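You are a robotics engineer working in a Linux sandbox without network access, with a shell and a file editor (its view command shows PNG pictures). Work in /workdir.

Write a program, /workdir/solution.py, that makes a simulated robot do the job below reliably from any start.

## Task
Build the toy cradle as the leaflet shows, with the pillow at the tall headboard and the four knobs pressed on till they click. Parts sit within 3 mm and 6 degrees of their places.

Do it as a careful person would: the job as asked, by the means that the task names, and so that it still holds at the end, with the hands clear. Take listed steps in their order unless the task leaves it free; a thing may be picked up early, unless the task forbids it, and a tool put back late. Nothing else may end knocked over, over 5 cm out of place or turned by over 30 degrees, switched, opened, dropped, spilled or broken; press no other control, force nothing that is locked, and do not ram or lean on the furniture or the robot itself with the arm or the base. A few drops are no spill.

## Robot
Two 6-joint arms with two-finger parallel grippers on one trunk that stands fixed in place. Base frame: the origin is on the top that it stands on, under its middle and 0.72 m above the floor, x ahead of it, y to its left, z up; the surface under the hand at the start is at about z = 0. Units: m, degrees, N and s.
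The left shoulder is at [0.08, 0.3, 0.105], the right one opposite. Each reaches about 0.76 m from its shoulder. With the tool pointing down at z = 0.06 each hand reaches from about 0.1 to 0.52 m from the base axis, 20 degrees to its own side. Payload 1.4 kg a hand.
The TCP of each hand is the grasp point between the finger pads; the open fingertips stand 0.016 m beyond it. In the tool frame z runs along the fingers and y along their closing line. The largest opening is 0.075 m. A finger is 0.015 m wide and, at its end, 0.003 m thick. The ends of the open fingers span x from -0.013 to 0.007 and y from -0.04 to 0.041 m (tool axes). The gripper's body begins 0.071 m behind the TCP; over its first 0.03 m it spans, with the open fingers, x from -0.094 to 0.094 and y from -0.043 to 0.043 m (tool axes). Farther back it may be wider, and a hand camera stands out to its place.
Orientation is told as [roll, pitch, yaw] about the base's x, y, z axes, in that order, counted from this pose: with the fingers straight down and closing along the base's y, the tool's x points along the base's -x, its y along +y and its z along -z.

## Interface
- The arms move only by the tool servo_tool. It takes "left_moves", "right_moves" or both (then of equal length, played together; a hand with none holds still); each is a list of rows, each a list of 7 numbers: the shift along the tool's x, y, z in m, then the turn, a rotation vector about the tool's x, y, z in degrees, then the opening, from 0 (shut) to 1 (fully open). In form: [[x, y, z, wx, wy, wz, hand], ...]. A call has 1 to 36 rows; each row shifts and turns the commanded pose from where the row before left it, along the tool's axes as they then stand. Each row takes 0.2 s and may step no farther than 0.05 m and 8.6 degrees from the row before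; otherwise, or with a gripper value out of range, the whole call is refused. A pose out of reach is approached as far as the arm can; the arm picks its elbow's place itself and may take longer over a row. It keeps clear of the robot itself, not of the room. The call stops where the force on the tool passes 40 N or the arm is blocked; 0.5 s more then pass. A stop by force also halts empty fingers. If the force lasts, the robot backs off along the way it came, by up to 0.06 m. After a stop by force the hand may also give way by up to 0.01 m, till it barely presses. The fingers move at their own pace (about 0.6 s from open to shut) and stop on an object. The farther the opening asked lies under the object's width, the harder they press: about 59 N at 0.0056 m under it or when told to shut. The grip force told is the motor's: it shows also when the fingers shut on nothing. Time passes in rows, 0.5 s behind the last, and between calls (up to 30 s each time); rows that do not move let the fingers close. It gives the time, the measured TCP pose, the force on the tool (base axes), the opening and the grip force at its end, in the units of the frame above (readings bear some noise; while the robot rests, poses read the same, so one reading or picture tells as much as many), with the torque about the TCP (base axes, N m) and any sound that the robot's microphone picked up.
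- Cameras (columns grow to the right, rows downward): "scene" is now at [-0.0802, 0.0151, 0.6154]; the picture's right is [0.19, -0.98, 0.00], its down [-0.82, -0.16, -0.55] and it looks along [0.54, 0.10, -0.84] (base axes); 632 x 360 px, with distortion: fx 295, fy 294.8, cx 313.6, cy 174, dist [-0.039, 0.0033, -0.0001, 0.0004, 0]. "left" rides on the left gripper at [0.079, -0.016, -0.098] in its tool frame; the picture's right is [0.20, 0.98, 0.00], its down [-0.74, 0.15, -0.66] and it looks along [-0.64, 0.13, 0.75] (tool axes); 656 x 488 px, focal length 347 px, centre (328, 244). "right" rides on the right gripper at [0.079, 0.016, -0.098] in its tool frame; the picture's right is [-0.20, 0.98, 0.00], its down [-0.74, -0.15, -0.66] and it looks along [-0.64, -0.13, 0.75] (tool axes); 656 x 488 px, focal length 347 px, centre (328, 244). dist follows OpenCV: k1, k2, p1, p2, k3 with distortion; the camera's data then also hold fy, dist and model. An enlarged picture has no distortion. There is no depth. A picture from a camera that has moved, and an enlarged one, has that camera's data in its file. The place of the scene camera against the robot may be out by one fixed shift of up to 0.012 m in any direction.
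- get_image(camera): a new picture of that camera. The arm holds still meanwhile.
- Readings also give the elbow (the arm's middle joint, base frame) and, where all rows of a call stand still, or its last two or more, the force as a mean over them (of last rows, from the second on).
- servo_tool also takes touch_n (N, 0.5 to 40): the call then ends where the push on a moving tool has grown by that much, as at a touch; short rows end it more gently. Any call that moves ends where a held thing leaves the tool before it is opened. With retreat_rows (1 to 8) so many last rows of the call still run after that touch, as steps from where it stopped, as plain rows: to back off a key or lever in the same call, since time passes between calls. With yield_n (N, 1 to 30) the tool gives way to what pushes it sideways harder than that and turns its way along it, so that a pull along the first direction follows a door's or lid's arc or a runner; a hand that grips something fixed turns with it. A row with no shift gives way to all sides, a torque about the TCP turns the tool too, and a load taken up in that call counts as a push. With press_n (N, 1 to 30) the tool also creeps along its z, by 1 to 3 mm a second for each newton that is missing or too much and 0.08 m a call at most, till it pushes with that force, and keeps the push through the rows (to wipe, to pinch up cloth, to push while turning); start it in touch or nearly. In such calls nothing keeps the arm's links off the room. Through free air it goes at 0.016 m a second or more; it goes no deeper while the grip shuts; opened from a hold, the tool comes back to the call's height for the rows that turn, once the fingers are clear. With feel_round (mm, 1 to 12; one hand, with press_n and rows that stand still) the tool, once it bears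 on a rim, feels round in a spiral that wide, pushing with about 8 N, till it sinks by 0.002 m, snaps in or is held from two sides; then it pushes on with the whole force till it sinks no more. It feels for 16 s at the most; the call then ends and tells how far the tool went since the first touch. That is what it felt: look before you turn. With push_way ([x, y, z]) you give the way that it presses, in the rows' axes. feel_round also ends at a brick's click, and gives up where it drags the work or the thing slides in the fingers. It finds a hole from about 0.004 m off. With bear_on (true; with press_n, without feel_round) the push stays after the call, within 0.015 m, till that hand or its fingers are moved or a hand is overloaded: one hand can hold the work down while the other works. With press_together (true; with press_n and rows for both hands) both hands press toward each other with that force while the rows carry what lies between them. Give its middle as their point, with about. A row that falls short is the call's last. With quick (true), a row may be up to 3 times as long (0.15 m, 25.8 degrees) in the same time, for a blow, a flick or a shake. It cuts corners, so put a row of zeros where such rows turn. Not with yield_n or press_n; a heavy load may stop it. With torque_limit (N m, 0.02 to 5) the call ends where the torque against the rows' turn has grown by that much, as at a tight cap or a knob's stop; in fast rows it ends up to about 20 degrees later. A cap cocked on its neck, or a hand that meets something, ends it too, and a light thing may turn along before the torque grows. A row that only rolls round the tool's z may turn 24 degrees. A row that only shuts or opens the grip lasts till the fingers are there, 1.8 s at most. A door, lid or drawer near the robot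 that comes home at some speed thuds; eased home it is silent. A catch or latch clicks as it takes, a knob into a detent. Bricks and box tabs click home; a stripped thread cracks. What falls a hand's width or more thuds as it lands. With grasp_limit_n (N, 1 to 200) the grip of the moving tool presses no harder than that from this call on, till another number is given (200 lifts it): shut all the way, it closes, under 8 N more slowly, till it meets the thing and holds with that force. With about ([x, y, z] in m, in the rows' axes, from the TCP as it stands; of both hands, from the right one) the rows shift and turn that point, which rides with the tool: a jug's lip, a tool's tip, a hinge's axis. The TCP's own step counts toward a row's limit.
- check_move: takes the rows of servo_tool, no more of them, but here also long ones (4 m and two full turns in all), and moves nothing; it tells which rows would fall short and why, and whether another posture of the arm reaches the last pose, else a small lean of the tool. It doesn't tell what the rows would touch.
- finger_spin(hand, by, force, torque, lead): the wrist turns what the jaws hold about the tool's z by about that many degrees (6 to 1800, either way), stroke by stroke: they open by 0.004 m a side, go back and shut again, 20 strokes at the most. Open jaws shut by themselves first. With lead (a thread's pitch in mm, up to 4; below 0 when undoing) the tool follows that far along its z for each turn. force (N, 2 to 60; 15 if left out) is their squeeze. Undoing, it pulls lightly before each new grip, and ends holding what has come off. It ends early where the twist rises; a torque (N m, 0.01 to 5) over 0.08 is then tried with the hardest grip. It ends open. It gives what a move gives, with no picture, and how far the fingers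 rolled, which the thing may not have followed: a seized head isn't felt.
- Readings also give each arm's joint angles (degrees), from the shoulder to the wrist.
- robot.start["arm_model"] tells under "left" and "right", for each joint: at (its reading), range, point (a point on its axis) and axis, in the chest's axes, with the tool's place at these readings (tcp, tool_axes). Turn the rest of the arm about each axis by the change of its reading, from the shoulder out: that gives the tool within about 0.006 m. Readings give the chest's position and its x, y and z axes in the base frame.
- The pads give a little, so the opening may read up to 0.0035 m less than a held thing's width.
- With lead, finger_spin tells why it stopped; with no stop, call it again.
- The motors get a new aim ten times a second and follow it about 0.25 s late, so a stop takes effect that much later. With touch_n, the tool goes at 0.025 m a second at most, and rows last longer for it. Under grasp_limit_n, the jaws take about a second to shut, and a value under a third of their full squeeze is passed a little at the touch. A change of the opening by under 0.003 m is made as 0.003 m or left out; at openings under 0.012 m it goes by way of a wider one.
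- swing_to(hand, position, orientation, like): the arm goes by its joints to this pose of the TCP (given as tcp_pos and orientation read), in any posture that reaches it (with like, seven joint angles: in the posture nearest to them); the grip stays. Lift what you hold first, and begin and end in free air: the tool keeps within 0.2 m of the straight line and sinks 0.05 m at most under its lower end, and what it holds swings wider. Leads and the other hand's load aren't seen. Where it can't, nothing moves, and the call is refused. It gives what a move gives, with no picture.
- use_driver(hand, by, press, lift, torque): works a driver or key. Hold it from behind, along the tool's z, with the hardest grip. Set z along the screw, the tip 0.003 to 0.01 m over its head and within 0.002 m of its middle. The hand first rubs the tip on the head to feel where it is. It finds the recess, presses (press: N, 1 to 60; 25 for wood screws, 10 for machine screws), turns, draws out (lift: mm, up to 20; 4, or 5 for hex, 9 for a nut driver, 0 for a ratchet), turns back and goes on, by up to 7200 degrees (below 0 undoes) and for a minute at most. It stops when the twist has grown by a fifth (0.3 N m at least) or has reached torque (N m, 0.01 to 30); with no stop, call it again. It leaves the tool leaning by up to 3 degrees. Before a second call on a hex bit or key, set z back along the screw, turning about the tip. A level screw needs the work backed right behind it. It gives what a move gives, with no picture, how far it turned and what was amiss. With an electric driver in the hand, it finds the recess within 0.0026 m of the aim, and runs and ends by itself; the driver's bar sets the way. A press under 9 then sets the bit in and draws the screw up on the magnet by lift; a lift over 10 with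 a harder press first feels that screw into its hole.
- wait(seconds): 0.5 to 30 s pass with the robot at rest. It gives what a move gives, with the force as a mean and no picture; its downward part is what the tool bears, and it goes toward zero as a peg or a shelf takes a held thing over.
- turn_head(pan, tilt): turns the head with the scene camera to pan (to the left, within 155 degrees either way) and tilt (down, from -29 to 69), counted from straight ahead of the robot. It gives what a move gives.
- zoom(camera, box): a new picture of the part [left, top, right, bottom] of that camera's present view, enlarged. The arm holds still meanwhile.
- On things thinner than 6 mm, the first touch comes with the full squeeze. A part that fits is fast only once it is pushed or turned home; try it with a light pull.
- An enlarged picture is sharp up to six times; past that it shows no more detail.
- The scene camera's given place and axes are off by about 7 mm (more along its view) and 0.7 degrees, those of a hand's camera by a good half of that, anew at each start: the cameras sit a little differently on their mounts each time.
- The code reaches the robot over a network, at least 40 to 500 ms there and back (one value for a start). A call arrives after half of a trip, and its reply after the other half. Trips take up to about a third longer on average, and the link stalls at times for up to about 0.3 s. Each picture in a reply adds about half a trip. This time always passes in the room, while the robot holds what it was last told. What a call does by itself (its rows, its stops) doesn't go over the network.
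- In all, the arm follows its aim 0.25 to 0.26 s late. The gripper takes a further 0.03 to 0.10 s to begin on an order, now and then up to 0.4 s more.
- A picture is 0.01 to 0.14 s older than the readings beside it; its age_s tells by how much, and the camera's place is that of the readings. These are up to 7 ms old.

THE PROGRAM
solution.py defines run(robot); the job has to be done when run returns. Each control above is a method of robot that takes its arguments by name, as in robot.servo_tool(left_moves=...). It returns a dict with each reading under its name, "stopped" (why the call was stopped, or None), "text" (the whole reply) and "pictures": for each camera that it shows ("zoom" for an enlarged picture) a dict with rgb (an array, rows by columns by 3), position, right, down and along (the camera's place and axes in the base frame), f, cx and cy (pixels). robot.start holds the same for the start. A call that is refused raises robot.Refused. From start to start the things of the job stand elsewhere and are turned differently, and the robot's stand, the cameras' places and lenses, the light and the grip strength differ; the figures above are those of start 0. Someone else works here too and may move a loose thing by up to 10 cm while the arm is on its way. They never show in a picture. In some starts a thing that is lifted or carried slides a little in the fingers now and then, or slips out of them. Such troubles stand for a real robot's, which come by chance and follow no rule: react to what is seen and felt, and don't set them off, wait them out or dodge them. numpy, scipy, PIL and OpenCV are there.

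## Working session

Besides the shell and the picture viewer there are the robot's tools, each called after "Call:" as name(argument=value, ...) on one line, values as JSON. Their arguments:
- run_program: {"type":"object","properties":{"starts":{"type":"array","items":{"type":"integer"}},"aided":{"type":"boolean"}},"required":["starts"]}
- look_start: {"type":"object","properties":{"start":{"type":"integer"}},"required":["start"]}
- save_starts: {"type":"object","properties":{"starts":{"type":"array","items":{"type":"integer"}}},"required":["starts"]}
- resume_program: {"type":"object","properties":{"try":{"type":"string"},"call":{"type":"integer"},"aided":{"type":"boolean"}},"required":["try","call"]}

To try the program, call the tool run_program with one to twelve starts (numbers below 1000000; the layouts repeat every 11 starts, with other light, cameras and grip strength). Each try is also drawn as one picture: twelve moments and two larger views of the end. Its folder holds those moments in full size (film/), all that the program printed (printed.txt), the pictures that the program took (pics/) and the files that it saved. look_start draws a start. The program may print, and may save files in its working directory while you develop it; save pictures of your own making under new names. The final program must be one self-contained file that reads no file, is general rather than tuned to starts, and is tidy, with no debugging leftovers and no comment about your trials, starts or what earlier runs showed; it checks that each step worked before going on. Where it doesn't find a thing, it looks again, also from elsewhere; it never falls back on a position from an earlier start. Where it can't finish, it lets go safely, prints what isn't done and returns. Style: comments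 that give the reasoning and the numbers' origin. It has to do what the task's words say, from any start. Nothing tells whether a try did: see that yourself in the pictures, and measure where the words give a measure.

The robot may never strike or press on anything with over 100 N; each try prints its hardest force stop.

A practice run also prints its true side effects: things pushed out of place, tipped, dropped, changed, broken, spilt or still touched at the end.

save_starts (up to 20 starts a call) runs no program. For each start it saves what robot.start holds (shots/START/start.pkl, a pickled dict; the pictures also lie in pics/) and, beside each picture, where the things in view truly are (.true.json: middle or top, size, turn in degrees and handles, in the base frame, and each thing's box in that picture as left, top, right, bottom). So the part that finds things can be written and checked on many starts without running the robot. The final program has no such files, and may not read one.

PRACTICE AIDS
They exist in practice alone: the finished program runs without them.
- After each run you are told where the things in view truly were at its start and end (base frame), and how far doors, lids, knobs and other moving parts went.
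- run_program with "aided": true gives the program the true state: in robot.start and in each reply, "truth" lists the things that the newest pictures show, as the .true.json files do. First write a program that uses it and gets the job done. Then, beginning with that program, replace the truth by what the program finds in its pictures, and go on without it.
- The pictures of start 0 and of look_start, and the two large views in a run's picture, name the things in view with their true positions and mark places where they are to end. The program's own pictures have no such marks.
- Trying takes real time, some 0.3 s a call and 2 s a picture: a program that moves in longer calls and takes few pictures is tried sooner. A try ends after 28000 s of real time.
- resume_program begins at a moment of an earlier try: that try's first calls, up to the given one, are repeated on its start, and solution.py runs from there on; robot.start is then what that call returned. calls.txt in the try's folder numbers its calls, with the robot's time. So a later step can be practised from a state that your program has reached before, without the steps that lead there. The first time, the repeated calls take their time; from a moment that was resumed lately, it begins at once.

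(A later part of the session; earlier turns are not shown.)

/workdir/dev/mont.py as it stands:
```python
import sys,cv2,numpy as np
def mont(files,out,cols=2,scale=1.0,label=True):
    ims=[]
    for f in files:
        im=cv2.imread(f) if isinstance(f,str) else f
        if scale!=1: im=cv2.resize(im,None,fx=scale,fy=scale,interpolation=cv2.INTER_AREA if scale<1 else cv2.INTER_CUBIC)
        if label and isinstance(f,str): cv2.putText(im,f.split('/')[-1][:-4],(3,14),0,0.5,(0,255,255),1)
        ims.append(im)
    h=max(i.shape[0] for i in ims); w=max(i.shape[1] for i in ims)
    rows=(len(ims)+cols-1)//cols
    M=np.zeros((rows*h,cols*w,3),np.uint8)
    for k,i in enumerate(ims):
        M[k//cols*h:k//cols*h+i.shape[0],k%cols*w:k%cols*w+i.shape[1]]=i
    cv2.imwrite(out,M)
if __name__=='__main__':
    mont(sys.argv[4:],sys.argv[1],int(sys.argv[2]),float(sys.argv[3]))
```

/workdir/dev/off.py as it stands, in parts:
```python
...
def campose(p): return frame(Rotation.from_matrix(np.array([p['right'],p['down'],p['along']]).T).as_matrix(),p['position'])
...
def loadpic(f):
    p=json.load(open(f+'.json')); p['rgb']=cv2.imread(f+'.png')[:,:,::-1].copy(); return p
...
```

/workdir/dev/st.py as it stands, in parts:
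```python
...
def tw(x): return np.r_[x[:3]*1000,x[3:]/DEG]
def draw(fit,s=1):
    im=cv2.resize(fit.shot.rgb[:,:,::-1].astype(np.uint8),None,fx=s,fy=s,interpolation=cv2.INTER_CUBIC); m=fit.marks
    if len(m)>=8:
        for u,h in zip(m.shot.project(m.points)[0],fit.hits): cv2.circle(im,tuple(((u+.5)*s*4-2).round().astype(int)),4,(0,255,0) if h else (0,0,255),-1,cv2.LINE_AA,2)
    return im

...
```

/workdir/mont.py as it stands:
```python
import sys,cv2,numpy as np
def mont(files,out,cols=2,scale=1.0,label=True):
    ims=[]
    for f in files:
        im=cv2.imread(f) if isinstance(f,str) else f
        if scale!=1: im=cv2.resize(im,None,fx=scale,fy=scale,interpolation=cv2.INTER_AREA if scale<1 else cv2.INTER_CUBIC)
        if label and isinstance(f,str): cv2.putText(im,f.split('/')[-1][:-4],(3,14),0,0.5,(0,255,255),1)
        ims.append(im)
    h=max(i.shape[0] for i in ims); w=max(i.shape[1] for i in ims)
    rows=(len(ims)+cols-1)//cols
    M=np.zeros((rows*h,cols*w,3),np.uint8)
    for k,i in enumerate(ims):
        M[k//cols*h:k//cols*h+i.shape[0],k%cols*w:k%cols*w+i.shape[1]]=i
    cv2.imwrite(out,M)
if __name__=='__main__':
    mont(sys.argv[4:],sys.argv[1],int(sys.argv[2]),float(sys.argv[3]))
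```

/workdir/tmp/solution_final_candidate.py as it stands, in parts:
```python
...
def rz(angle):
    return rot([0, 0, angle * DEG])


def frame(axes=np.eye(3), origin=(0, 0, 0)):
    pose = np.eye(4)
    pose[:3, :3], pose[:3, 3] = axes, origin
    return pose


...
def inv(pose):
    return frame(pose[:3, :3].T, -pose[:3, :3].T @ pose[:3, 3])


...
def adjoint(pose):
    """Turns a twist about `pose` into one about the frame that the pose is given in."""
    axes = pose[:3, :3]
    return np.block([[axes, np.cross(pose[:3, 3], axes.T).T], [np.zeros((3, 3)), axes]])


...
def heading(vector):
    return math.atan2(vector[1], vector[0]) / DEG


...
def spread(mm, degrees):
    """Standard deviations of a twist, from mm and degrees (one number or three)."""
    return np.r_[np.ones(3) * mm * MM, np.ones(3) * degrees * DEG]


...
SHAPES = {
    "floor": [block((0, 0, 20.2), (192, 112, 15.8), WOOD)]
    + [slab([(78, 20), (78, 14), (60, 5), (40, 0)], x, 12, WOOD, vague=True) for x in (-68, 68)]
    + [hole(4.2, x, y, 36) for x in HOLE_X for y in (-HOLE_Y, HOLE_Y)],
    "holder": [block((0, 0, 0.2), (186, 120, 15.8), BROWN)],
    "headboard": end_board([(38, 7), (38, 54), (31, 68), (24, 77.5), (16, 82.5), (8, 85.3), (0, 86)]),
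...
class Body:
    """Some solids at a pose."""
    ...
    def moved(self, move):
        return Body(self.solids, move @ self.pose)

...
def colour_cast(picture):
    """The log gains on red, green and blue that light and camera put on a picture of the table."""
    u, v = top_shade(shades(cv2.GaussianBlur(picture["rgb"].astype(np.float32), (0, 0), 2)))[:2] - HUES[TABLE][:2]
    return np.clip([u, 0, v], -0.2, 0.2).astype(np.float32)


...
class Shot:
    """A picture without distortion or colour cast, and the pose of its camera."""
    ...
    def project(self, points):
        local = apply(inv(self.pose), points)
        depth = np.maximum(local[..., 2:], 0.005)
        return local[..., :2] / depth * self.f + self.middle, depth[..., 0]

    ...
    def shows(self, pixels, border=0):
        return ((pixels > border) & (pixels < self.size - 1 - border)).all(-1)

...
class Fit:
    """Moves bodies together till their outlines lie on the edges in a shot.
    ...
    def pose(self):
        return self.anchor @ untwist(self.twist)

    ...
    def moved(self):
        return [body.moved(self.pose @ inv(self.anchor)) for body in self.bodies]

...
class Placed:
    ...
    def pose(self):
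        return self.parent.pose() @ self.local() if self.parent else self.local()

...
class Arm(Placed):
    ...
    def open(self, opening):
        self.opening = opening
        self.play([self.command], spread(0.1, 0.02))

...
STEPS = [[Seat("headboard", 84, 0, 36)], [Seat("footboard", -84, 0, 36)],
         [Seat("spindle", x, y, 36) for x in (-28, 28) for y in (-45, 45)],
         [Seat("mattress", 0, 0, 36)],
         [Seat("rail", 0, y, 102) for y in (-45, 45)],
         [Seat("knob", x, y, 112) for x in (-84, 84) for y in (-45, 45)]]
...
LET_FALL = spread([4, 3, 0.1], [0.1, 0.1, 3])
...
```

Call:
run_program(starts=[37,38,39])

```text
start 37: the program ran to its end; ended at 1700 s after 744 calls; force stops 0; side effects: none; picture: runs/049_start37/film.png
truly, at the start (base frame, m): cradle floor middle [0.361, 0.079, 0.018], turned 6.0 degrees; headboard middle [0.365, 0.357, 0.054], turned -111.0 degrees; footboard middle [0.348, 0.311, 0.053], turned -111.0 degrees; spindle middle [0.302, 0.275, 0.048], turned -111.0 degrees; spindle middle [0.358, 0.253, 0.048], turned -111.0 degrees; spindle middle [0.285, 0.232, 0.048], turned -111.0 degrees; spindle middle [0.341, 0.21, 0.048], turned -111.0 degrees; cradle mattress middle [0.507, -0.267, 0.013], turned -6.0 degrees; cradle rail middle [0.188, 0.197, 0.005], turned 86.0 degrees; cradle rail middle [0.2, -0.13, 0.005], turned -31.0 degrees; cradle knob middle [0.338, -0.135, 0.012], turned -52.0 degrees; cradle knob middle [0.319, -0.177, 0.012], turned 21.0 degrees; cradle knob middle [0.386, -0.255, 0.012], turned 111.0 degrees; cradle knob middle [0.242, -0.3, 0.012], turned 84.0 degrees; peg holder middle [0.34, 0.291, 0.008], turned -111.0 degrees; soother middle [0.388, 0.49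, 0.015], turned -90.0 degrees
truly, at the end (base frame, m): cradle floor middle [0.361, 0.08, 0.018], turned 6.0 degrees; headboard middle [0.277, 0.071, 0.074], turned -174.0 degrees; footboard middle [0.444, 0.088, 0.073], turned -174.0 degrees; spindle middle [0.384, 0.127, 0.068], turned -129.0 degrees; spindle middle [0.337, 0.032, 0.068], turned -144.0 degrees; spindle middle [0.329, 0.121, 0.068], turned -130.0 degrees; spindle middle [0.393, 0.038, 0.068], turned -144.0 degrees; cradle mattress middle [0.361, 0.08, 0.049], turned 6.0 degrees; cradle rail middle [0.365, 0.035, 0.107], turned -174.0 degrees; cradle rail middle [0.356, 0.124, 0.107], turned 6.0 degrees; cradle knob middle [0.44, 0.133, 0.124], turned -15.0 degrees; cradle knob middle [0.448, 0.043, 0.124], turned 41.0 degrees; cradle knob middle [0.272, 0.116, 0.124], turned 178.0 degrees; cradle knob middle [0.281, 0.026, 0.124], turned -180.0 degrees; right doll leg middle [0.22, 0.555, 0.016], turned -90.0 degrees; left doll leg middle [0.296, 0.555, 0.016], turned -90.0 degrees
The cradle is built.

start 38: the program ran to its end; ended at 1650 s after 710 calls; force stops 0; side effects: none; picture: runs/049_start38/film.png
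truly, at the start (base frame, m): cradle floor middle [0.397, -0.28, 0.018], turned 0.0 degrees; headboard middle [0.299, 0.153, 0.054], turned -126.0 degrees; footboard middle [0.27, 0.112, 0.053], turned -126.0 degrees; spindle middle [0.216, 0.089, 0.048], turned -126.0 degrees; spindle middle [0.265, 0.054, 0.048], turned -126.0 degrees; spindle middle [0.19, 0.052, 0.048], turned -126.0 degrees; spindle middle [0.238, 0.017, 0.048], turned -126.0 degrees; cradle mattress middle [0.472, -0.543, 0.013], turned -21.0 degrees; cradle rail middle [0.316, -0.064, 0.005], turned 168.0 degrees; cradle rail middle [0.218, -0.304, 0.005], turned -70.0 degrees; cradle knob middle [0.359, -0.409, 0.012], turned 109.0 degrees; cradle knob middle [0.26, -0.464, 0.012], turned -87.0 degrees; cradle knob middle [0.341, -0.498, 0.012], turned 76.0 degrees; voice drum middle [0.438, 0.285, 0.025], turned -90.0 degrees; steel weight middle [0.438, 0.33, 0.025], turned -90.0 degrees; left doll leg middle [0.346, 0.305, 0.016], turned -90.0 degrees
truly, at the end (base frame, m): cradle floor middle [0.397, -0.28, 0.018], turned -1.0 degrees; headboard middle [0.313, -0.28, 0.074], turned 180.0 degrees; footboard middle [0.481, -0.281, 0.073], turned 180.0 degrees; spindle middle [0.369, -0.235, 0.068], turned 176.0 degrees; spindle middle [0.425, -0.236, 0.068], turned 176.0 degrees; spindle middle [0.369, -0.325, 0.068], turned 164.0 degrees; spindle middle [0.425, -0.326, 0.068], turned -166.0 degrees; cradle mattress middle [0.398, -0.283, 0.049], turned 0.0 degrees; cradle rail middle [0.397, -0.325, 0.107], turned 180.0 degrees; cradle rail middle [0.397, -0.236, 0.107], turned -1.0 degrees; cradle knob middle [0.313, -0.325, 0.124], turned 107.0 degrees; cradle knob middle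 [0.481, -0.326, 0.124], turned -43.0 degrees; cradle knob middle [0.481, -0.236, 0.124], turned 107.0 degrees; cradle knob middle [0.314, -0.235, 0.124], turned 160.0 degrees; doll head middle [0.278, 0.725, 0.03], turned -90.0 degrees; doll back middle [0.278, 0.825, 0.012], turned -90.0 degrees
The cradle is built.

start 39: the program ran to its end; ended at 1758 s after 727 calls; force stops 0; side effects: none; picture: runs/049_start39/film.png
truly, at the start (base frame, m): cradle floor middle [0.308, 0.108, 0.018], turned -90.0 degrees; headboard middle [0.311, 0.393, 0.054], turned -118.0 degrees; footboard middle [0.287, 0.349, 0.053], turned -118.0 degrees; spindle middle [0.237, 0.319, 0.048], turned -118.0 degrees; spindle middle [0.291, 0.291, 0.048], turned -118.0 degrees; spindle middle [0.216, 0.278, 0.048], turned -118.0 degrees; spindle middle [0.269, 0.25, 0.048], turned -118.0 degrees; cradle mattress middle [0.522, -0.249, 0.013], turned -92.0 degrees; cradle rail middle [0.432, 0.037, 0.005], turned 78.0 degrees; cradle rail middle [0.161, -0.013, 0.005], turned -113.0 degrees; cradle knob middle [0.234, -0.12, 0.012], turned -142.0 degrees; cradle knob middle [0.363, -0.12, 0.012], turned 3.0 degrees; cradle knob middle [0.35, -0.246, 0.012], turned -61.0 degrees; cradle knob middle [0.169, -0.261, 0.012], turned -28.0 degrees; peg holder middle [0.278, 0.33, 0.008], turned -118.0 degrees; soother middle [0.388, 0.49, 0.015], turned -90.0 degrees
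truly, at the end (base frame, m): cradle floor middle [0.308, 0.108, 0.018], turned -90.0 degrees; headboard middle [0.308, 0.192, 0.074], turned -90.0 degrees; footboard middle [0.308, 0.024, 0.073], turned -90.0 degrees; spindle middle [0.263, 0.136, 0.068], turned -120.0 degrees; spindle middle [0.352, 0.136, 0.068], turned -150.0 degrees; spindle middle [0.263, 0.08, 0.068], turned -75.0 degrees; spindle middle [0.352, 0.08, 0.068], turned -180.0 degrees; cradle mattress middle [0.307, 0.108, 0.049], turned -90.0 degrees; cradle rail middle [0.263, 0.108, 0.107], turned 90.0 degrees; cradle rail middle [0.352, 0.108, 0.107], turned -90.0 degrees; cradle knob middle [0.353, 0.192, 0.124], turned -98.0 degrees; cradle knob middle [0.353, 0.024, 0.124], turned 19.0 degrees; cradle knob middle [0.263, 0.192, 0.124], turned -2.0 degrees; cradle knob middle [0.263, 0.024, 0.124], turned 47.0 degrees; right doll leg middle [0.22, 0.555, 0.016], turned -90.0 degrees; left doll leg middle [0.296, 0.555, 0.016], turned -90.0 degrees
The cradle is built.
```

```bash
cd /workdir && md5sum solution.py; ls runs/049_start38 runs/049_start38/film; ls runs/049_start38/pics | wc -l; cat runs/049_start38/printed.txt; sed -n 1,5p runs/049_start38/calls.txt
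```

```text
a254765a6d85eb7ec84bd6f1c4e8532a  solution.py
runs/049_start38:
calls.txt
film
film.png
pics
printed.txt
solution.py

runs/049_start38/film:
00_0s.png
01_46s.png
02_96s.png
03_165s.png
04_243s.png
05_382s.png
06_535s.png
07_784s.png
08_918s.png
09_1140s.png
10_1337s.png
11_1650s.png
590
The cradle is built.
1 1.3 s turn_head
2 1.4 s get_image
3 1.6 s get_image
4 4.5 s servo_tool
5 4.6 s get_image
```

View /workdir/runs/049_start38/film.png

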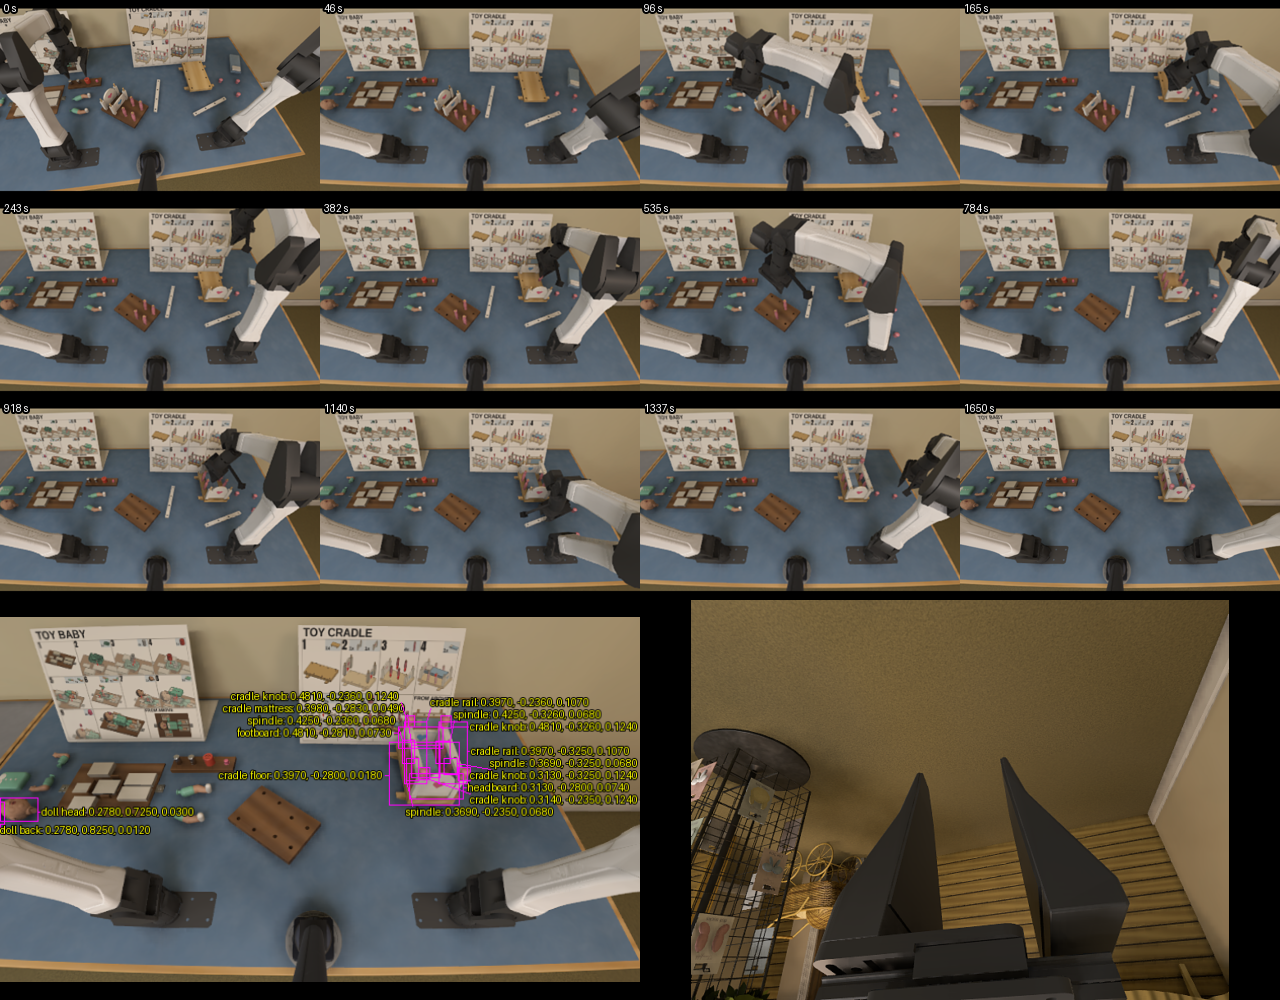

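```bash
cd /workdir && awk '$2>700 && $2<960' runs/049_start38/calls.txt | awk '{printf "%s:%s:%s ", $1,$2,substr($4,1,4)}'; echo; ls runs/049_start38/pics | grep png | awk -F_ '$1>=340 && $1<=420' | tr '\n' ' '; echo; grep -h -A3 "misfit.*mattress" runs/04[345]_*/log.txt | grep -E "SITS mattress|misfit.*mattress" | cut -c1-230 | tail -40
```

```text
300:704.5:serv 301:704.6:get_ 302:706.0:serv 303:707.2:serv 304:708.5:serv 305:709.8:serv 306:711.6:serv 307:719.1:serv 308:719.2:get_ 309:719.5:zoom 310:723.0:serv 311:723.1:zoom 312:723.4:get_ 313:723.7:get_ 314:724.1:zoom 315:731.0:serv 316:738.0:serv 317:744.7:serv 318:744.8:get_ 319:745.2:zoom 320:752.0:serv 321:752.2:get_ 322:752.5:zoom 323:759.4:serv 324:759.5:get_ 325:759.8:zoom 326:761.3:serv 327:762.5:serv 328:764.4:serv 329:766.2:serv 330:768.1:serv 331:769.1:serv 332:770.2:serv 333:778.0:serv 334:778.2:get_ 335:778.5:zoom 336:783.1:serv 337:783.3:zoom 338:783.6:get_ 339:783.9:get_ 340:790.7:serv 341:794.5:serv 342:801.2:serv 343:801.3:get_ 344:808.1:serv 345:810.0:serv 346:816.6:serv 347:816.8:get_ 348:823.6:serv 349:823.8:get_ 350:825.2:serv 351:826.5:serv 352:827.7:serv 353:829.0:serv 354:833.2:serv 355:838.5:serv 356:838.6:get_ 357:839.0:zoom 358:842.4:serv 359:842.6:zoom 360:842.9:get_ 361:843.2:get_ 362:843.5:zoom 363:850.3:serv 364:850.5:get_ 365:850.8:zoom 366:857.7:serv 367:863.5:serv 368:870.2:serv 369:870.4:get_ 370:871.0:zoom 371:877.9:serv 372:878.0:get_ 373:878.6:zoom 374:880.1:serv 375:881.4:serv 376:882.6:serv 377:883.7:serv 378:889.3:serv 379:889.5:get_ 380:889.9:zoom 381:895.0:serv 382:895.2:zoom 383:896.4:serv 384:897.5:serv 385:903.0:serv 386:903.2:zoom 387:903.5:get_ 388:903.8:get_ 389:910.6:serv 390:917.7:serv 391:924.3:serv 392:924.5:get_ 393:931.5:serv 394:931.6:get_ 395:933.0:serv 396:934.3:serv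 397:935.5:serv 398:936.8:serv 399:938.6:serv 400:940.5:serv 401:942.3:serv 402:944.2:serv 403:946.0:serv 404:947.1:serv 405:954.1:serv 406:954.3:get_ 407:954.7:zoom 
342_right.png 344_right.png 347_right.png 354_right.png 355_zoom.png 357_zoom.png 358_right.png 359_right.png 360_zoom.png 365_right.png 366_zoom.png 368_right.png 369_zoom.png 371_right.png 372_zoom.png 381_right.png 382_zoom.png 384_zoom.png 385_right.png 386_right.png 391_right.png 395_right.png 397_right.png 405_right.png 406_zoom.png 408_zoom.png 409_right.png 410_right.png 411_zoom.png 413_right.png 414_zoom.png 419_right.png 420_zoom.png 
 365 SITS mattress floor (344.3 90.8 -0.0 yaw 178.7 lean 0.0) TRUE [0.342, 0.091, 0.018] yaw -1.0 tilt 0 | TRUE [0.342, 0.091, 0.049] yaw -1.0 tilt 0
1259   misfit 0.39 mattress [-0.7  -0.3  -0.89 -0.31 -1.    0.2 ]
 400   misfit 0.09 mattress [-0.18  0.18 -0.09 -0.01 -0.47  0.07]
 400 SITS mattress floor (271.2 -185.3 0.0 yaw -179.9 lean 0.0) TRUE [0.273, -0.191, 0.018] yaw 0.0 tilt 0 | TRUE [0.273, -0.191, 0.049] yaw 0.0 tilt 0
 787   misfit 0.17 mattress [ 0.04 -0.02 -0.36 -0.05 -1.04 -0.05]
 363   misfit 0.94 mattress [-2.79  0.41 -0.04 -0.02  0.05  0.1 ]
 365   misfit 0.94 mattress [-2.79  0.41 -0.04 -0.02  0.05  0.1 ]
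 365   misfit 0.94 mattress [-2.79  0.41 -0.04 -0.02  0.05  0.1 ]
 365   misfit 0.94 mattress [-2.79  0.41 -0.04 -0.02  0.05  0.1 ]
 389   misfit 0.44 mattress [-1.01 -0.83 -0.01 -0.01  0.05  0.22]
 389 SITS mattress floor (252.4 89.8 0.0 yaw -11.2 lean 0.0) TRUE [0.254, 0.09, 0.018] yaw 168.0 tilt 0 | TRUE [0.254, 0.089, 0.049] yaw 168.0 tilt 0
 522   misfit 0.38 mattress [-0.87 -0.74 -0.13  0.07  0.43  0.28]
 435   misfit 0.23 mattress [-0.1  -0.67 -0.06 -0.04 -0.42 -0.19]
 435 SITS mattress floor (408.8 -274.2 0.0 yaw -178.8 lean 0.0) TRUE [0.397, -0.28, 0.018] yaw 0.0 tilt 0 | TRUE [0.398, -0.28, 0.049] yaw 0.0 tilt 0
 812   misfit 0.30 mattress [-0.11 -0.84 -0.3  -0.97 -0.96 -0.42]
 359   misfit 0.42 mattress [-1.24  0.22 -0.03  0.19  0.05 -0.12]
 359 SITS mattress floor (350.6 112.7 0.0 yaw 92.8 lean 0.0) TRUE [0.339, 0.11, 0.018] yaw 92.0 tilt 0 | TRUE [0.339, 0.11, 0.049] yaw -88.0 tilt 0
 417   misfit 0.56 mattress [-1.08 -1.29 -0.08 -0.02 -0.28  0.31]
 417 SITS mattress floor (191.1 86.4 0.0 yaw 167.4 lean 0.0) TRUE [0.201, 0.088, 0.018] yaw -13.0 tilt 0 | TRUE [0.202, 0.089, 0.049] yaw -13.0 tilt 0
 721   misfit 0.47 mattress [-0.97 -0.96 -0.42 -0.09 -1.24  0.25]
 337   misfit 0.62 mattress [-1.52  1.07 -0.04  0.04 -0.01  0.28]
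 339   misfit 0.62 mattress [-1.52  1.07 -0.04  0.04 -0.01  0.28]
 339   misfit 0.62 mattress [-1.52  1.07 -0.04  0.04 -0.01  0.28]
 339   misfit 0.62 mattress [-1.52  1.07 -0.04  0.04 -0.01  0.28]
 363   misfit 0.27 mattress [-0.68  0.42 -0.   -0.    0.19  0.25]
 363 SITS mattress floor (343.7 91.1 -0.0 yaw 178.7 lean 0.0) TRUE [0.342, 0.091, 0.018] yaw -1.0 tilt 0 | TRUE [0.341, 0.091, 0.049] yaw -1.0 tilt 0
 746   misfit 0.26 mattress [ 0.1   0.29 -0.71  0.01 -1.08  0.48]
 506   misfit 0.25 mattress [-0.04  0.73 -0.08 -0.03 -0.46 -0.07]
 506 SITS mattress floor (272.2 -186.2 0.0 yaw 179.9 lean 0.0) TRUE [0.273, -0.191, 0.018] yaw 0.0 tilt 0 | TRUE [0.273, -0.192, 0.049] yaw 0.0 tilt 0
 835   misfit 0.22 mattress [ 0.02  0.56 -0.29 -0.02 -1.24 -0.42]
 359   misfit 1.13 mattress [-3.38  0.33 -0.02 -0.06  0.05  0.04]
 361   misfit 1.13 mattress [-3.38  0.33 -0.02 -0.06  0.05  0.04]
 361   misfit 1.13 mattress [-3.38  0.33 -0.02 -0.06  0.05  0.04]
 361   misfit 1.13 mattress [-3.38  0.33 -0.02 -0.06  0.05  0.04]
 383   misfit 0.47 mattress [-0.52 -1.31 -0.02 -0.03  0.04  0.13]
 383 SITS mattress floor (251.8 92.2 0.0 yaw -10.2 lean 0.0) TRUE [0.254, 0.09, 0.018] yaw 168.0 tilt 0 | TRUE [0.255, 0.089, 0.049] yaw 168.0 tilt 0
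 817   misfit 0.43 mattress [-0.7   1.03  0.36 -0.7   0.62  0.71]
 332   misfit 0.33 mattress [ 0.97 -0.08 -0.07 -0.01 -0.31 -0.11]
 332 SITS mattress floor (260.6 123.1 0.0 yaw -165.1 lean 0.0) TRUE [0.26, 0.126, 0.018] yaw -165.0 tilt 0 | TRUE [0.26, 0.126, 0.049] yaw 15.0 tilt 0
 649   misfit 0.29 mattress [ 0.84  0.01 -0.22  0.09 -1.04 -0.11]
```

```bash
cd /workdir && awk '$2>945 && $2<1080' runs/049_start38/calls.txt | awk '{printf "%s:%s:%s ", $1,$2,substr($4,1,4)}'; echo; ls runs/049_start38/pics | grep png | awk -F_ '$1>=380 && $1<=470' | tr '\n' ' '; cat runs/049_start38/pics/384_zoom.json | head -c 600; ls runs/049_start38/pics | tail -4
```

```text
403:946.0:serv 404:947.1:serv 405:954.1:serv 406:954.3:get_ 407:954.7:zoom 408:960.1:serv 409:960.3:zoom 410:967.4:serv 411:967.5:zoom 412:967.8:get_ 413:968.1:get_ 414:974.8:serv 415:979.1:serv 416:985.8:serv 417:985.9:get_ 418:992.7:serv 419:994.8:serv 420:1001.4:serv 421:1001.6:get_ 422:1008.4:serv 423:1008.6:get_ 424:1015.4:serv 425:1015.5:get_ 426:1022.3:serv 427:1022.5:get_ 428:1023.9:serv 429:1025.3:serv 430:1026.5:serv 431:1027.8:serv 432:1029.5:serv 433:1034.3:serv 434:1034.5:get_ 435:1034.8:zoom 436:1038.1:serv 437:1038.3:zoom 438:1038.6:get_ 439:1038.9:get_ 440:1039.4:zoom 441:1046.3:serv 442:1048.2:serv 443:1054.9:serv 444:1055.1:get_ 445:1055.6:zoom 446:1062.4:serv 447:1062.6:get_ 448:1063.1:zoom 449:1069.9:serv 450:1070.1:get_ 451:1070.6:zoom 452:1072.1:serv 453:1073.4:serv 454:1074.6:serv 455:1076.5:serv 456:1078.3:serv 
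381_right.png 382_zoom.png 384_zoom.png 385_right.png 386_right.png 391_right.png 395_right.png 397_right.png 405_right.png 406_zoom.png 408_zoom.png 409_right.png 410_right.png 411_zoom.png 413_right.png 414_zoom.png 419_right.png 420_zoom.png 422_right.png 423_zoom.png 429_right.png 430_zoom.png 432_zoom.png 436_zoom.png 437_right.png 438_right.png 443_right.png 445_right.png 457_right.png 458_zoom.png 460_zoom.png 463_zoom.png 464_right.png 465_right.png 469_right.png {"position": [-0.0762, -0.0001, 0.6182], "right": [-0.0012, -1.0, 0.0], "down": [-0.8183, 0.001, -0.5747], "along": [0.5747, -0.0007, -0.8183], "f": 1616.5, "cx": -768.4, "cy": 389.7, "age_s": 0.045}754_zoom.json
754_zoom.png
771_zoom.json
771_zoom.png
```

```bash
cd /workdir && P=runs/049_start38/pics; python3 mont.py tmp/m.png 2 1 $P/429_right.png $P/432_zoom.png $P/457_right.png $P/460_zoom.png
```

```text
(no output)
```

View /workdir/tmp/m.png

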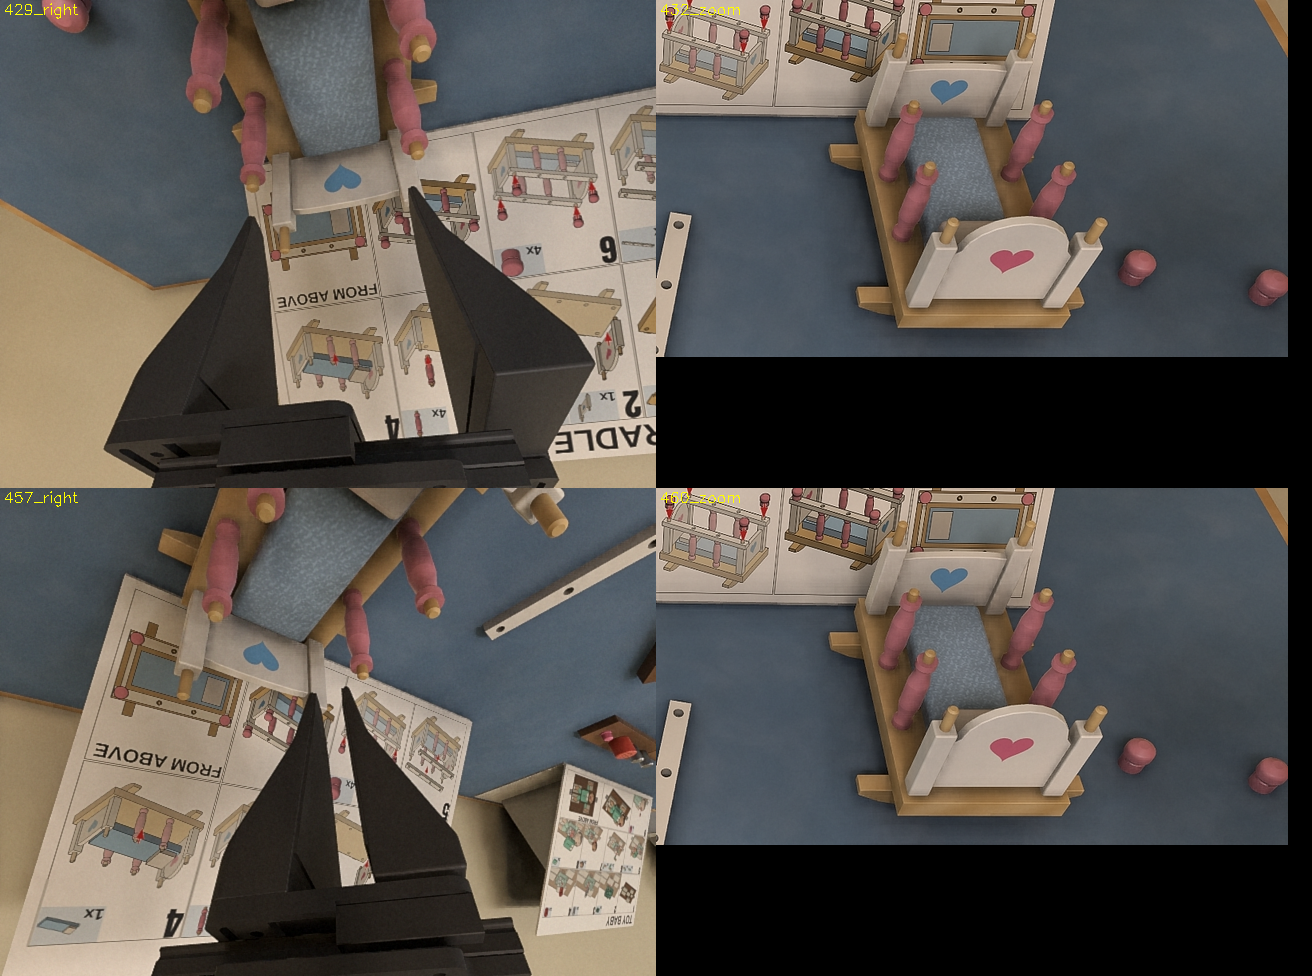

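```bash
cd /workdir && cat > tmp/t9.py <<'EOF'
exec(open('/workdir/dev/off.py').read()); exec(open('/workdir/dev/st.py').read())
D='/workdir/runs/049_start38/pics/'
def fitpic(name,full=False):
    p=loadpic(D+name); cam='scene' if 'zoom' in name else name.split('_')[1]
    shot=Shot(p,campose(p),colour_cast(loadpic(D+'000_'+cam)))
    F=frame(rz(179.5),(0.397,-0.2805,0))
    seats=STEPS[0]+STEPS[1]+STEPS[2]+(STEPS[4]+STEPS[5] if full else [])
    best=None
    for sg in (spread(8,1.0),spread(15,3)):
        bodies=[Body(SHAPES['floor'],F)]+[Body(SHAPES[s.kind],F@s.pose) for s in seats]
        mat=Body(SHAPES['mattress'],F@STEPS[3][0].pose)
        A=adjoint(inv(F)@shot.pose)
        f=Fit(shot,bodies,[mat],F,np.diag(sg**2)+A@np.diag(spread(4,2 if cam!='scene' else .6)**2)@A.T)
        if best is None or f.support>best.support: best=f
    f=best; F=f.pose; bodies=f.moved(); M=F@STEPS[3][0].pose
    f2=Fit(shot,bodies,[Body(SHAPES['mattress'],M)],F,np.diag(spread(1,.3)**2)); F=f2.pose; bodies=f2.moved(); M=F@STEPS[3][0].pose
    g=Fit(shot,[Body(SHAPES['mattress'],M)],bodies,M,np.diag(LET_FALL**2))
    C=np.linalg.inv(g.information+np.linalg.inv(g.prior))
    print(name,'floor sup %.2f n %d'%(f2.support,len(f2.marks)),'| mat n %d sup %.2f'%(len(g.marks),g.support),tw(g.twist),'sd',tw(np.sqrt(np.diag(C)))[[0,1,5]])
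    im=draw(g,2); im2=draw(f2,2); im=np.where((im2!=cv2.resize(shot.rgb[:,:,::-1].astype(np.uint8),None,fx=2,fy=2,interpolation=cv2.INTER_CUBIC)).any(2,keepdims=True),im2[:,:,[1,0,2]],im)
    c=(shot.project(M[:3,3])[0]*2).astype(int); x=np.clip(c[0]-330,0,im.shape[1]-660); y=np.clip(c[1]-350,0,im.shape[0]-700)
    return im[y:y+700,x:x+660]
ims=[fitpic(n,n.startswith('771')) for n in ('429_right','430_zoom','432_zoom','457_right','458_zoom','460_zoom','771_zoom')]
cv2.imwrite('tmp/m.png',np.vstack([np.hstack([ims[0],ims[2]]),np.hstack([ims[3],ims[5]])]))
EOF
python3 tmp/t9.py
```

```text
429_right floor sup 0.83 n 425 | mat n 117 sup 0.98 [ 0.23 -3.63 -0.01 -0.01 -0.01 -0.22] sd [0.27 0.07 0.12]
430_zoom floor sup 0.90 n 311 | mat n 60 sup 0.90 [-0.37 -3.64 -0.02 -0.02 -0.16 -0.04] sd [0.29 0.14 0.22]
432_zoom floor sup 0.90 n 309 | mat n 63 sup 0.78 [-1.05 -3.57 -0.02 -0.01 -0.12  0.06] sd [0.29 0.14 0.21]
457_right floor sup 0.81 n 257 | mat n 126 sup 0.87 [-2.02 -1.46 -0.01  0.01  0.01 -0.24] sd [0.14 0.09 0.12]
458_zoom floor sup 0.87 n 319 | mat n 58 sup 0.90 [-0.05 -1.6  -0.02 -0.   -0.16 -0.27] sd [0.29 0.15 0.24]
460_zoom floor sup 0.87 n 318 | mat n 59 sup 0.80 [ 0.43 -1.64 -0.02 -0.01 -0.11 -0.2 ] sd [0.32 0.15 0.24]
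771_zoom floor sup 0.89 n 351 | mat n 50 sup 0.96 [ 0.81  2.39 -0.01 -0.02 -0.01  0.57] sd [0.34 0.16 0.26]
```

View /workdir/tmp/m.png

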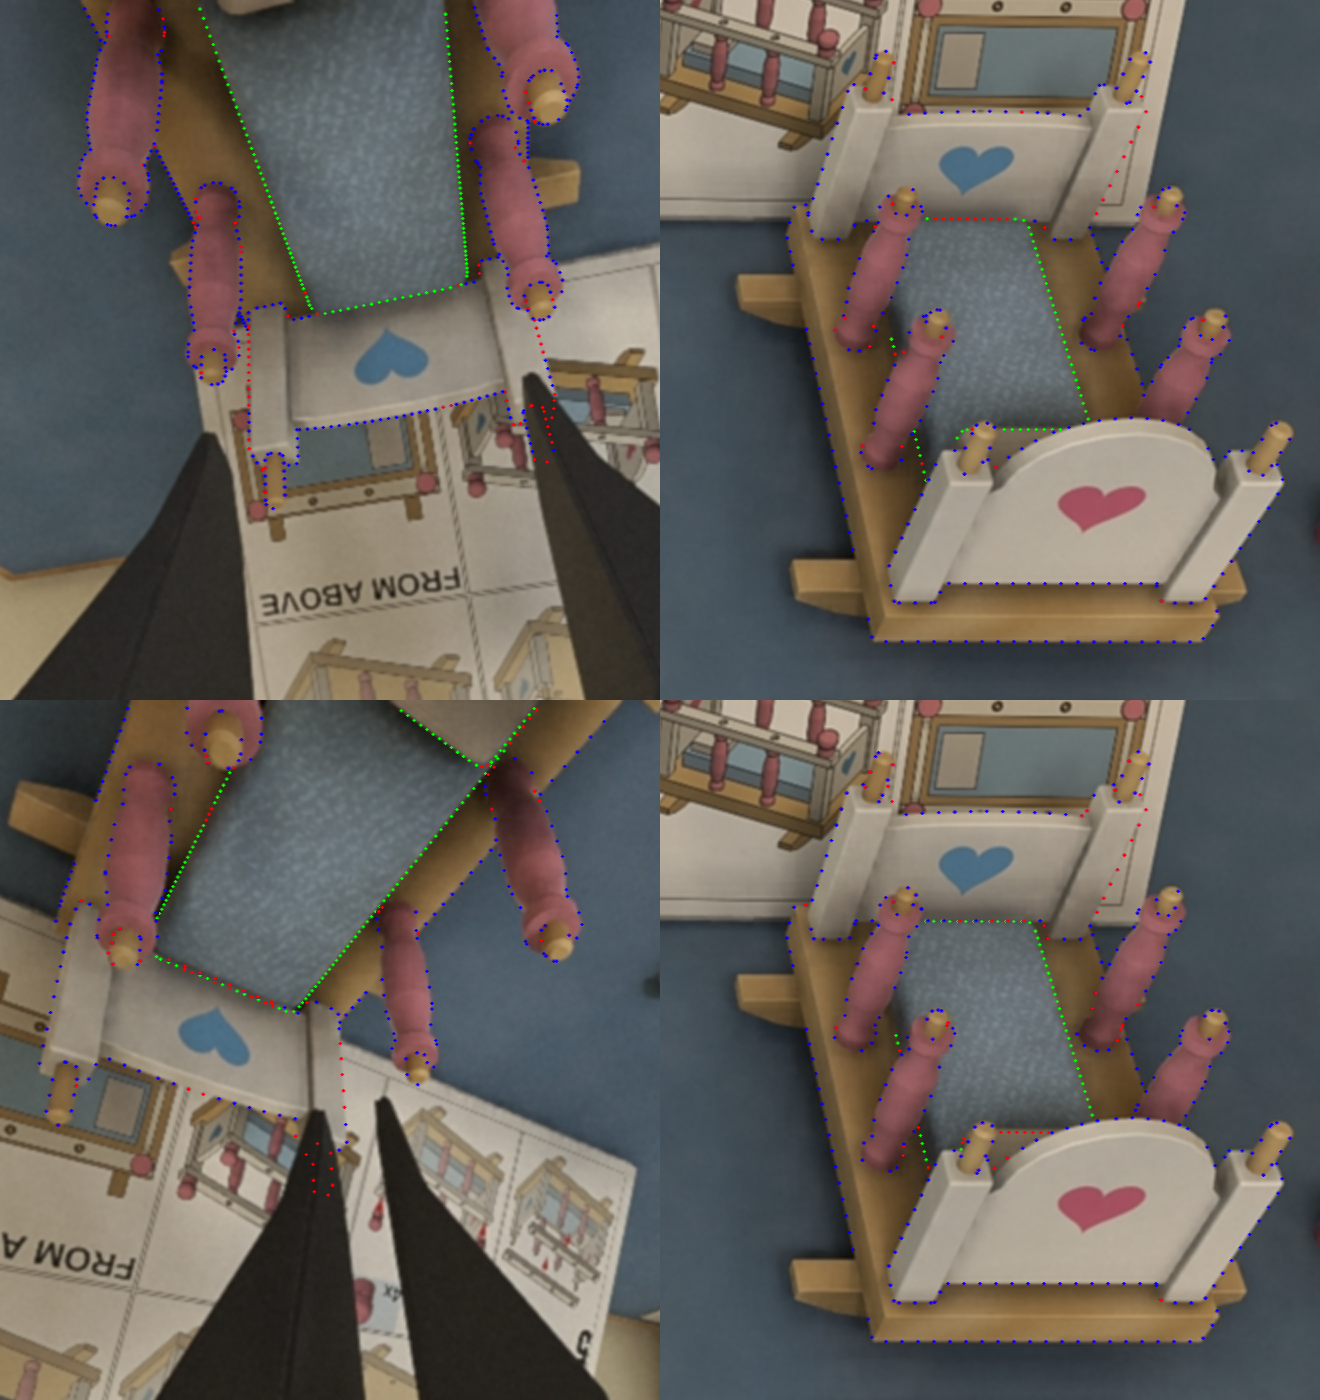

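```bash
cd /workdir && cat > tmp/t10.py <<'EOF'
exec(open('/workdir/dev/off.py').read()); exec(open('/workdir/dev/st.py').read())
D='/workdir/runs/049_start38/pics/'
seats=STEPS[0]+STEPS[1]+STEPS[2]
F=frame(rz(179.5),(0.397,-0.2805,0)); first=True; tint=colour_cast(loadpic(D+'000_scene')); M0=np.zeros(6)
for f in sorted(glob.glob(D+'*_zoom.png')):
    name=os.path.basename(f)[:-4]; n=int(name[:3])
    if n<458: continue
    p=loadpic(D+name); shot=Shot(p,campose(p),tint)
    if not shot.shows(shot.project(F[:3,3])[0],40): continue
    ss=seats+(STEPS[4] if n>560 else [])
    for sg in ((spread(12,1.5),spread(1,.3)) if first else (spread(1,.5),)):
        bodies=[Body(SHAPES['floor'],F)]+[Body(SHAPES[s.kind],F@s.pose) for s in ss]; M=F@STEPS[3][0].pose
        f2=Fit(shot,bodies,[Body(SHAPES['mattress'],M)],F,np.diag(sg**2))
        if f2.support>0.7: F=f2.pose
    first=False; bodies=f2.moved(); M=f2.pose@STEPS[3][0].pose
    g=Fit(shot,[Body(SHAPES['mattress'],M)],bodies,M,np.diag(LET_FALL**2))
    print(name,'floor %.2f'%f2.support,(F[:2,3]*1000).round(1),'%.1f'%heading(F[:3,0]),'| mat n %d sup %.2f'%(len(g.marks),g.support),tw(g.twist)[[0,1,5]])
EOF
python3 tmp/t10.py
```

```text
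458_zoom floor 0.88 [ 398.4 -274.5] 179.8 | mat n 57 sup 0.89 [-0.09 -1.62 -0.18]
460_zoom floor 0.89 [ 398.5 -274.5] 179.9 | mat n 59 sup 0.80 [ 0.9  -1.56 -0.09]
490_zoom floor 0.88 [ 398.4 -274.6] 179.8 | mat n 58 sup 0.88 [-0.   -1.57 -0.22]
493_zoom floor 0.91 [ 398.5 -274.5] 179.9 | mat n 50 sup 0.86 [ 0.31 -1.64 -0.01]
498_zoom floor 0.85 [ 398.6 -274.5] 179.9 | mat n 54 sup 0.87 [-0.46 -1.64 -0.19]
501_zoom floor 0.88 [ 398.4 -274.5] 179.9 | mat n 55 sup 0.80 [ 0.22 -1.64  0.04]
504_zoom floor 0.88 [ 398.3 -274.4] 179.9 | mat n 55 sup 0.78 [-0.39 -1.66 -0.04]
518_zoom floor 0.79 [ 398.5 -274.4] 180.0 | mat n 61 sup 0.90 [-0.52 -1.49 -0.24]
545_zoom floor 0.70 [ 398.5 -274.5] 179.9 | mat n 61 sup 0.54 [-1.27 -1.38 -0.16]
548_zoom floor 0.70 [ 398.5 -274.5] 179.9 | mat n 58 sup 0.50 [-0.83 -2.29  2.26]
553_zoom floor 0.67 [ 398.5 -274.5] 179.9 | mat n 53 sup 0.38 [ 0.97 -1.42 -0.17]
556_zoom floor 0.67 [ 398.5 -274.5] 179.9 | mat n 53 sup 0.45 [ 2.57 -1.69  0.74]
559_zoom floor 0.66 [ 398.5 -274.5] 179.9 | mat n 49 sup 0.43 [ 2.39 -1.46  0.1 ]
574_zoom floor 0.82 [ 398.5 -274.5] -180.0 | mat n 58 sup 0.79 [-0.68 -1.47 -0.35]
597_zoom floor 0.94 [ 398.6 -274.6] -180.0 | mat n 55 sup 0.89 [-0.55 -1.58 -0.24]
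600_zoom floor 0.92 [ 399.1 -274.8] -180.0 | mat n 41 sup 0.95 [-0.2  -1.85 -0.07]
605_zoom floor 0.93 [ 398.8 -274.7] -180.0 | mat n 47 sup 0.81 [-0.53 -1.71 -0.06]
608_zoom floor 0.91 [ 398.8 -274.6] -180.0 | mat n 45 sup 0.87 [ 0.89 -1.72 -0.11]
645_zoom floor 0.90 [ 398.7 -274.5] 180.0 | mat n 53 sup 0.85 [-0.5  -1.57 -0.09]
648_zoom floor 0.87 [ 398.8 -274.7] 180.0 | mat n 40 sup 0.93 [ 0.01 -1.64  0.05]
653_zoom floor 0.88 [ 398.8 -274.6] 180.0 | mat n 45 sup 0.91 [-0.68 -1.69 -0.04]
656_zoom floor 0.90 [ 398.5 -274.6] 180.0 | mat n 45 sup 0.80 [-0.31 -1.78 -0.08]
660_zoom floor 0.90 [ 398.7 -274.7] 180.0 | mat n 47 sup 0.91 [-0.35 -1.61 -0.1 ]
663_zoom floor 0.90 [ 398.6 -274.5] 180.0 | mat n 48 sup 0.83 [-0.68 -1.62  0.03]
700_zoom floor 0.87 [ 398.7 -274.6] 180.0 | mat n 52 sup 0.79 [-0.88 -1.61 -0.11]
703_zoom floor 0.90 [ 398.7 -274.6] 180.0 | mat n 50 sup 0.84 [-0.31 -1.65 -0.11]
708_zoom floor 0.86 [ 399.  -274.7] -180.0 | mat n 52 sup 0.83 [-1.01 -1.57 -0.17]
746_zoom floor 0.65 [ 399.  -274.7] -180.0 | mat n 51 sup 0.31 [1.15 2.8  0.25]
749_zoom floor 0.64 [ 399.  -274.7] -180.0 | mat n 48 sup 0.29 [1.03 3.59 1.13]
754_zoom floor 0.56 [ 399.  -274.7] -180.0 | mat n 56 sup 0.20 [0.03 1.15 5.01]
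771_zoom floor 0.81 [ 399.8 -275.3] 179.5 | mat n 53 sup 0.91 [0.79 2.48 0.53]
```

```bash
cd /workdir && awk '$1>=630' runs/049_start38/calls.txt | awk '{printf "%s:%s:%s ", $1,$2,substr($4,1,4)}'; echo; ls runs/049_start38/pics | grep png | awk -F_ '$1>=695' | tr '\n' ' '; P=runs/049_start38/pics; python3 mont.py tmp/m.png 2 1 $P/708_zoom.png $P/707_right.png $(ls $P/*.png | awk -F/ '{split($4,a,"_"); if (a[1]>708 && a[1]<=746) print}' | sed -n '1p;2p;3p') $P/746_zoom.png
```

```text
630:1487.6:serv 631:1487.8:get_ 632:1489.1:serv 633:1490.4:serv 634:1492.0:serv 635:1499.9:serv 636:1502.4:serv 637:1502.5:get_ 638:1502.8:zoom 639:1504.8:serv 640:1504.9:zoom 641:1505.2:get_ 642:1505.6:get_ 643:1506.0:zoom 644:1512.8:serv 645:1516.2:serv 646:1522.9:serv 647:1523.0:get_ 648:1523.4:zoom 649:1524.9:serv 650:1526.7:serv 651:1528.6:serv 652:1529.7:serv 653:1530.7:serv 654:1531.7:serv 655:1532.8:serv 656:1533.8:serv 657:1534.9:serv 658:1536.0:serv 659:1537.0:serv 660:1538.1:serv 661:1539.1:serv 662:1540.4:serv 663:1541.4:serv 664:1542.5:serv 665:1546.1:serv 666:1550.6:serv 667:1550.7:zoom 668:1551.0:get_ 669:1557.8:serv 670:1561.8:serv 671:1568.5:serv 672:1568.6:get_ 673:1575.4:serv 674:1577.6:serv 675:1584.3:serv 676:1584.4:get_ 677:1591.2:serv 678:1591.4:get_ 679:1592.7:serv 680:1594.4:serv 681:1599.6:serv 682:1599.8:get_ 683:1600.1:zoom 684:1604.8:serv 685:1605.0:zoom 686:1605.2:get_ 687:1605.6:get_ 688:1605.9:zoom 689:1612.8:serv 690:1616.0:serv 691:1622.7:serv 692:1622.8:get_ 693:1623.2:zoom 694:1624.6:serv 695:1625.9:serv 696:1627.1:serv 697:1628.4:serv 698:1630.2:serv 699:1632.1:serv 700:1633.1:serv 701:1634.2:serv 702:1635.2:serv 703:1636.3:serv 704:1637.3:serv 705:1638.3:serv 706:1639.4:serv 707:1640.5:serv 708:1644.1:serv 709:1649.2:serv 710:1649.4:zoom 
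697_right.png 698_zoom.png 700_zoom.png 701_right.png 702_right.png 703_zoom.png 707_right.png 708_zoom.png 727_zoom.png 728_right.png 733_right.png 737_right.png 739_right.png 743_right.png 744_zoom.png 746_zoom.png 747_right.png 748_right.png 749_zoom.png 753_right.png 754_zoom.png 771_zoom.png 
```

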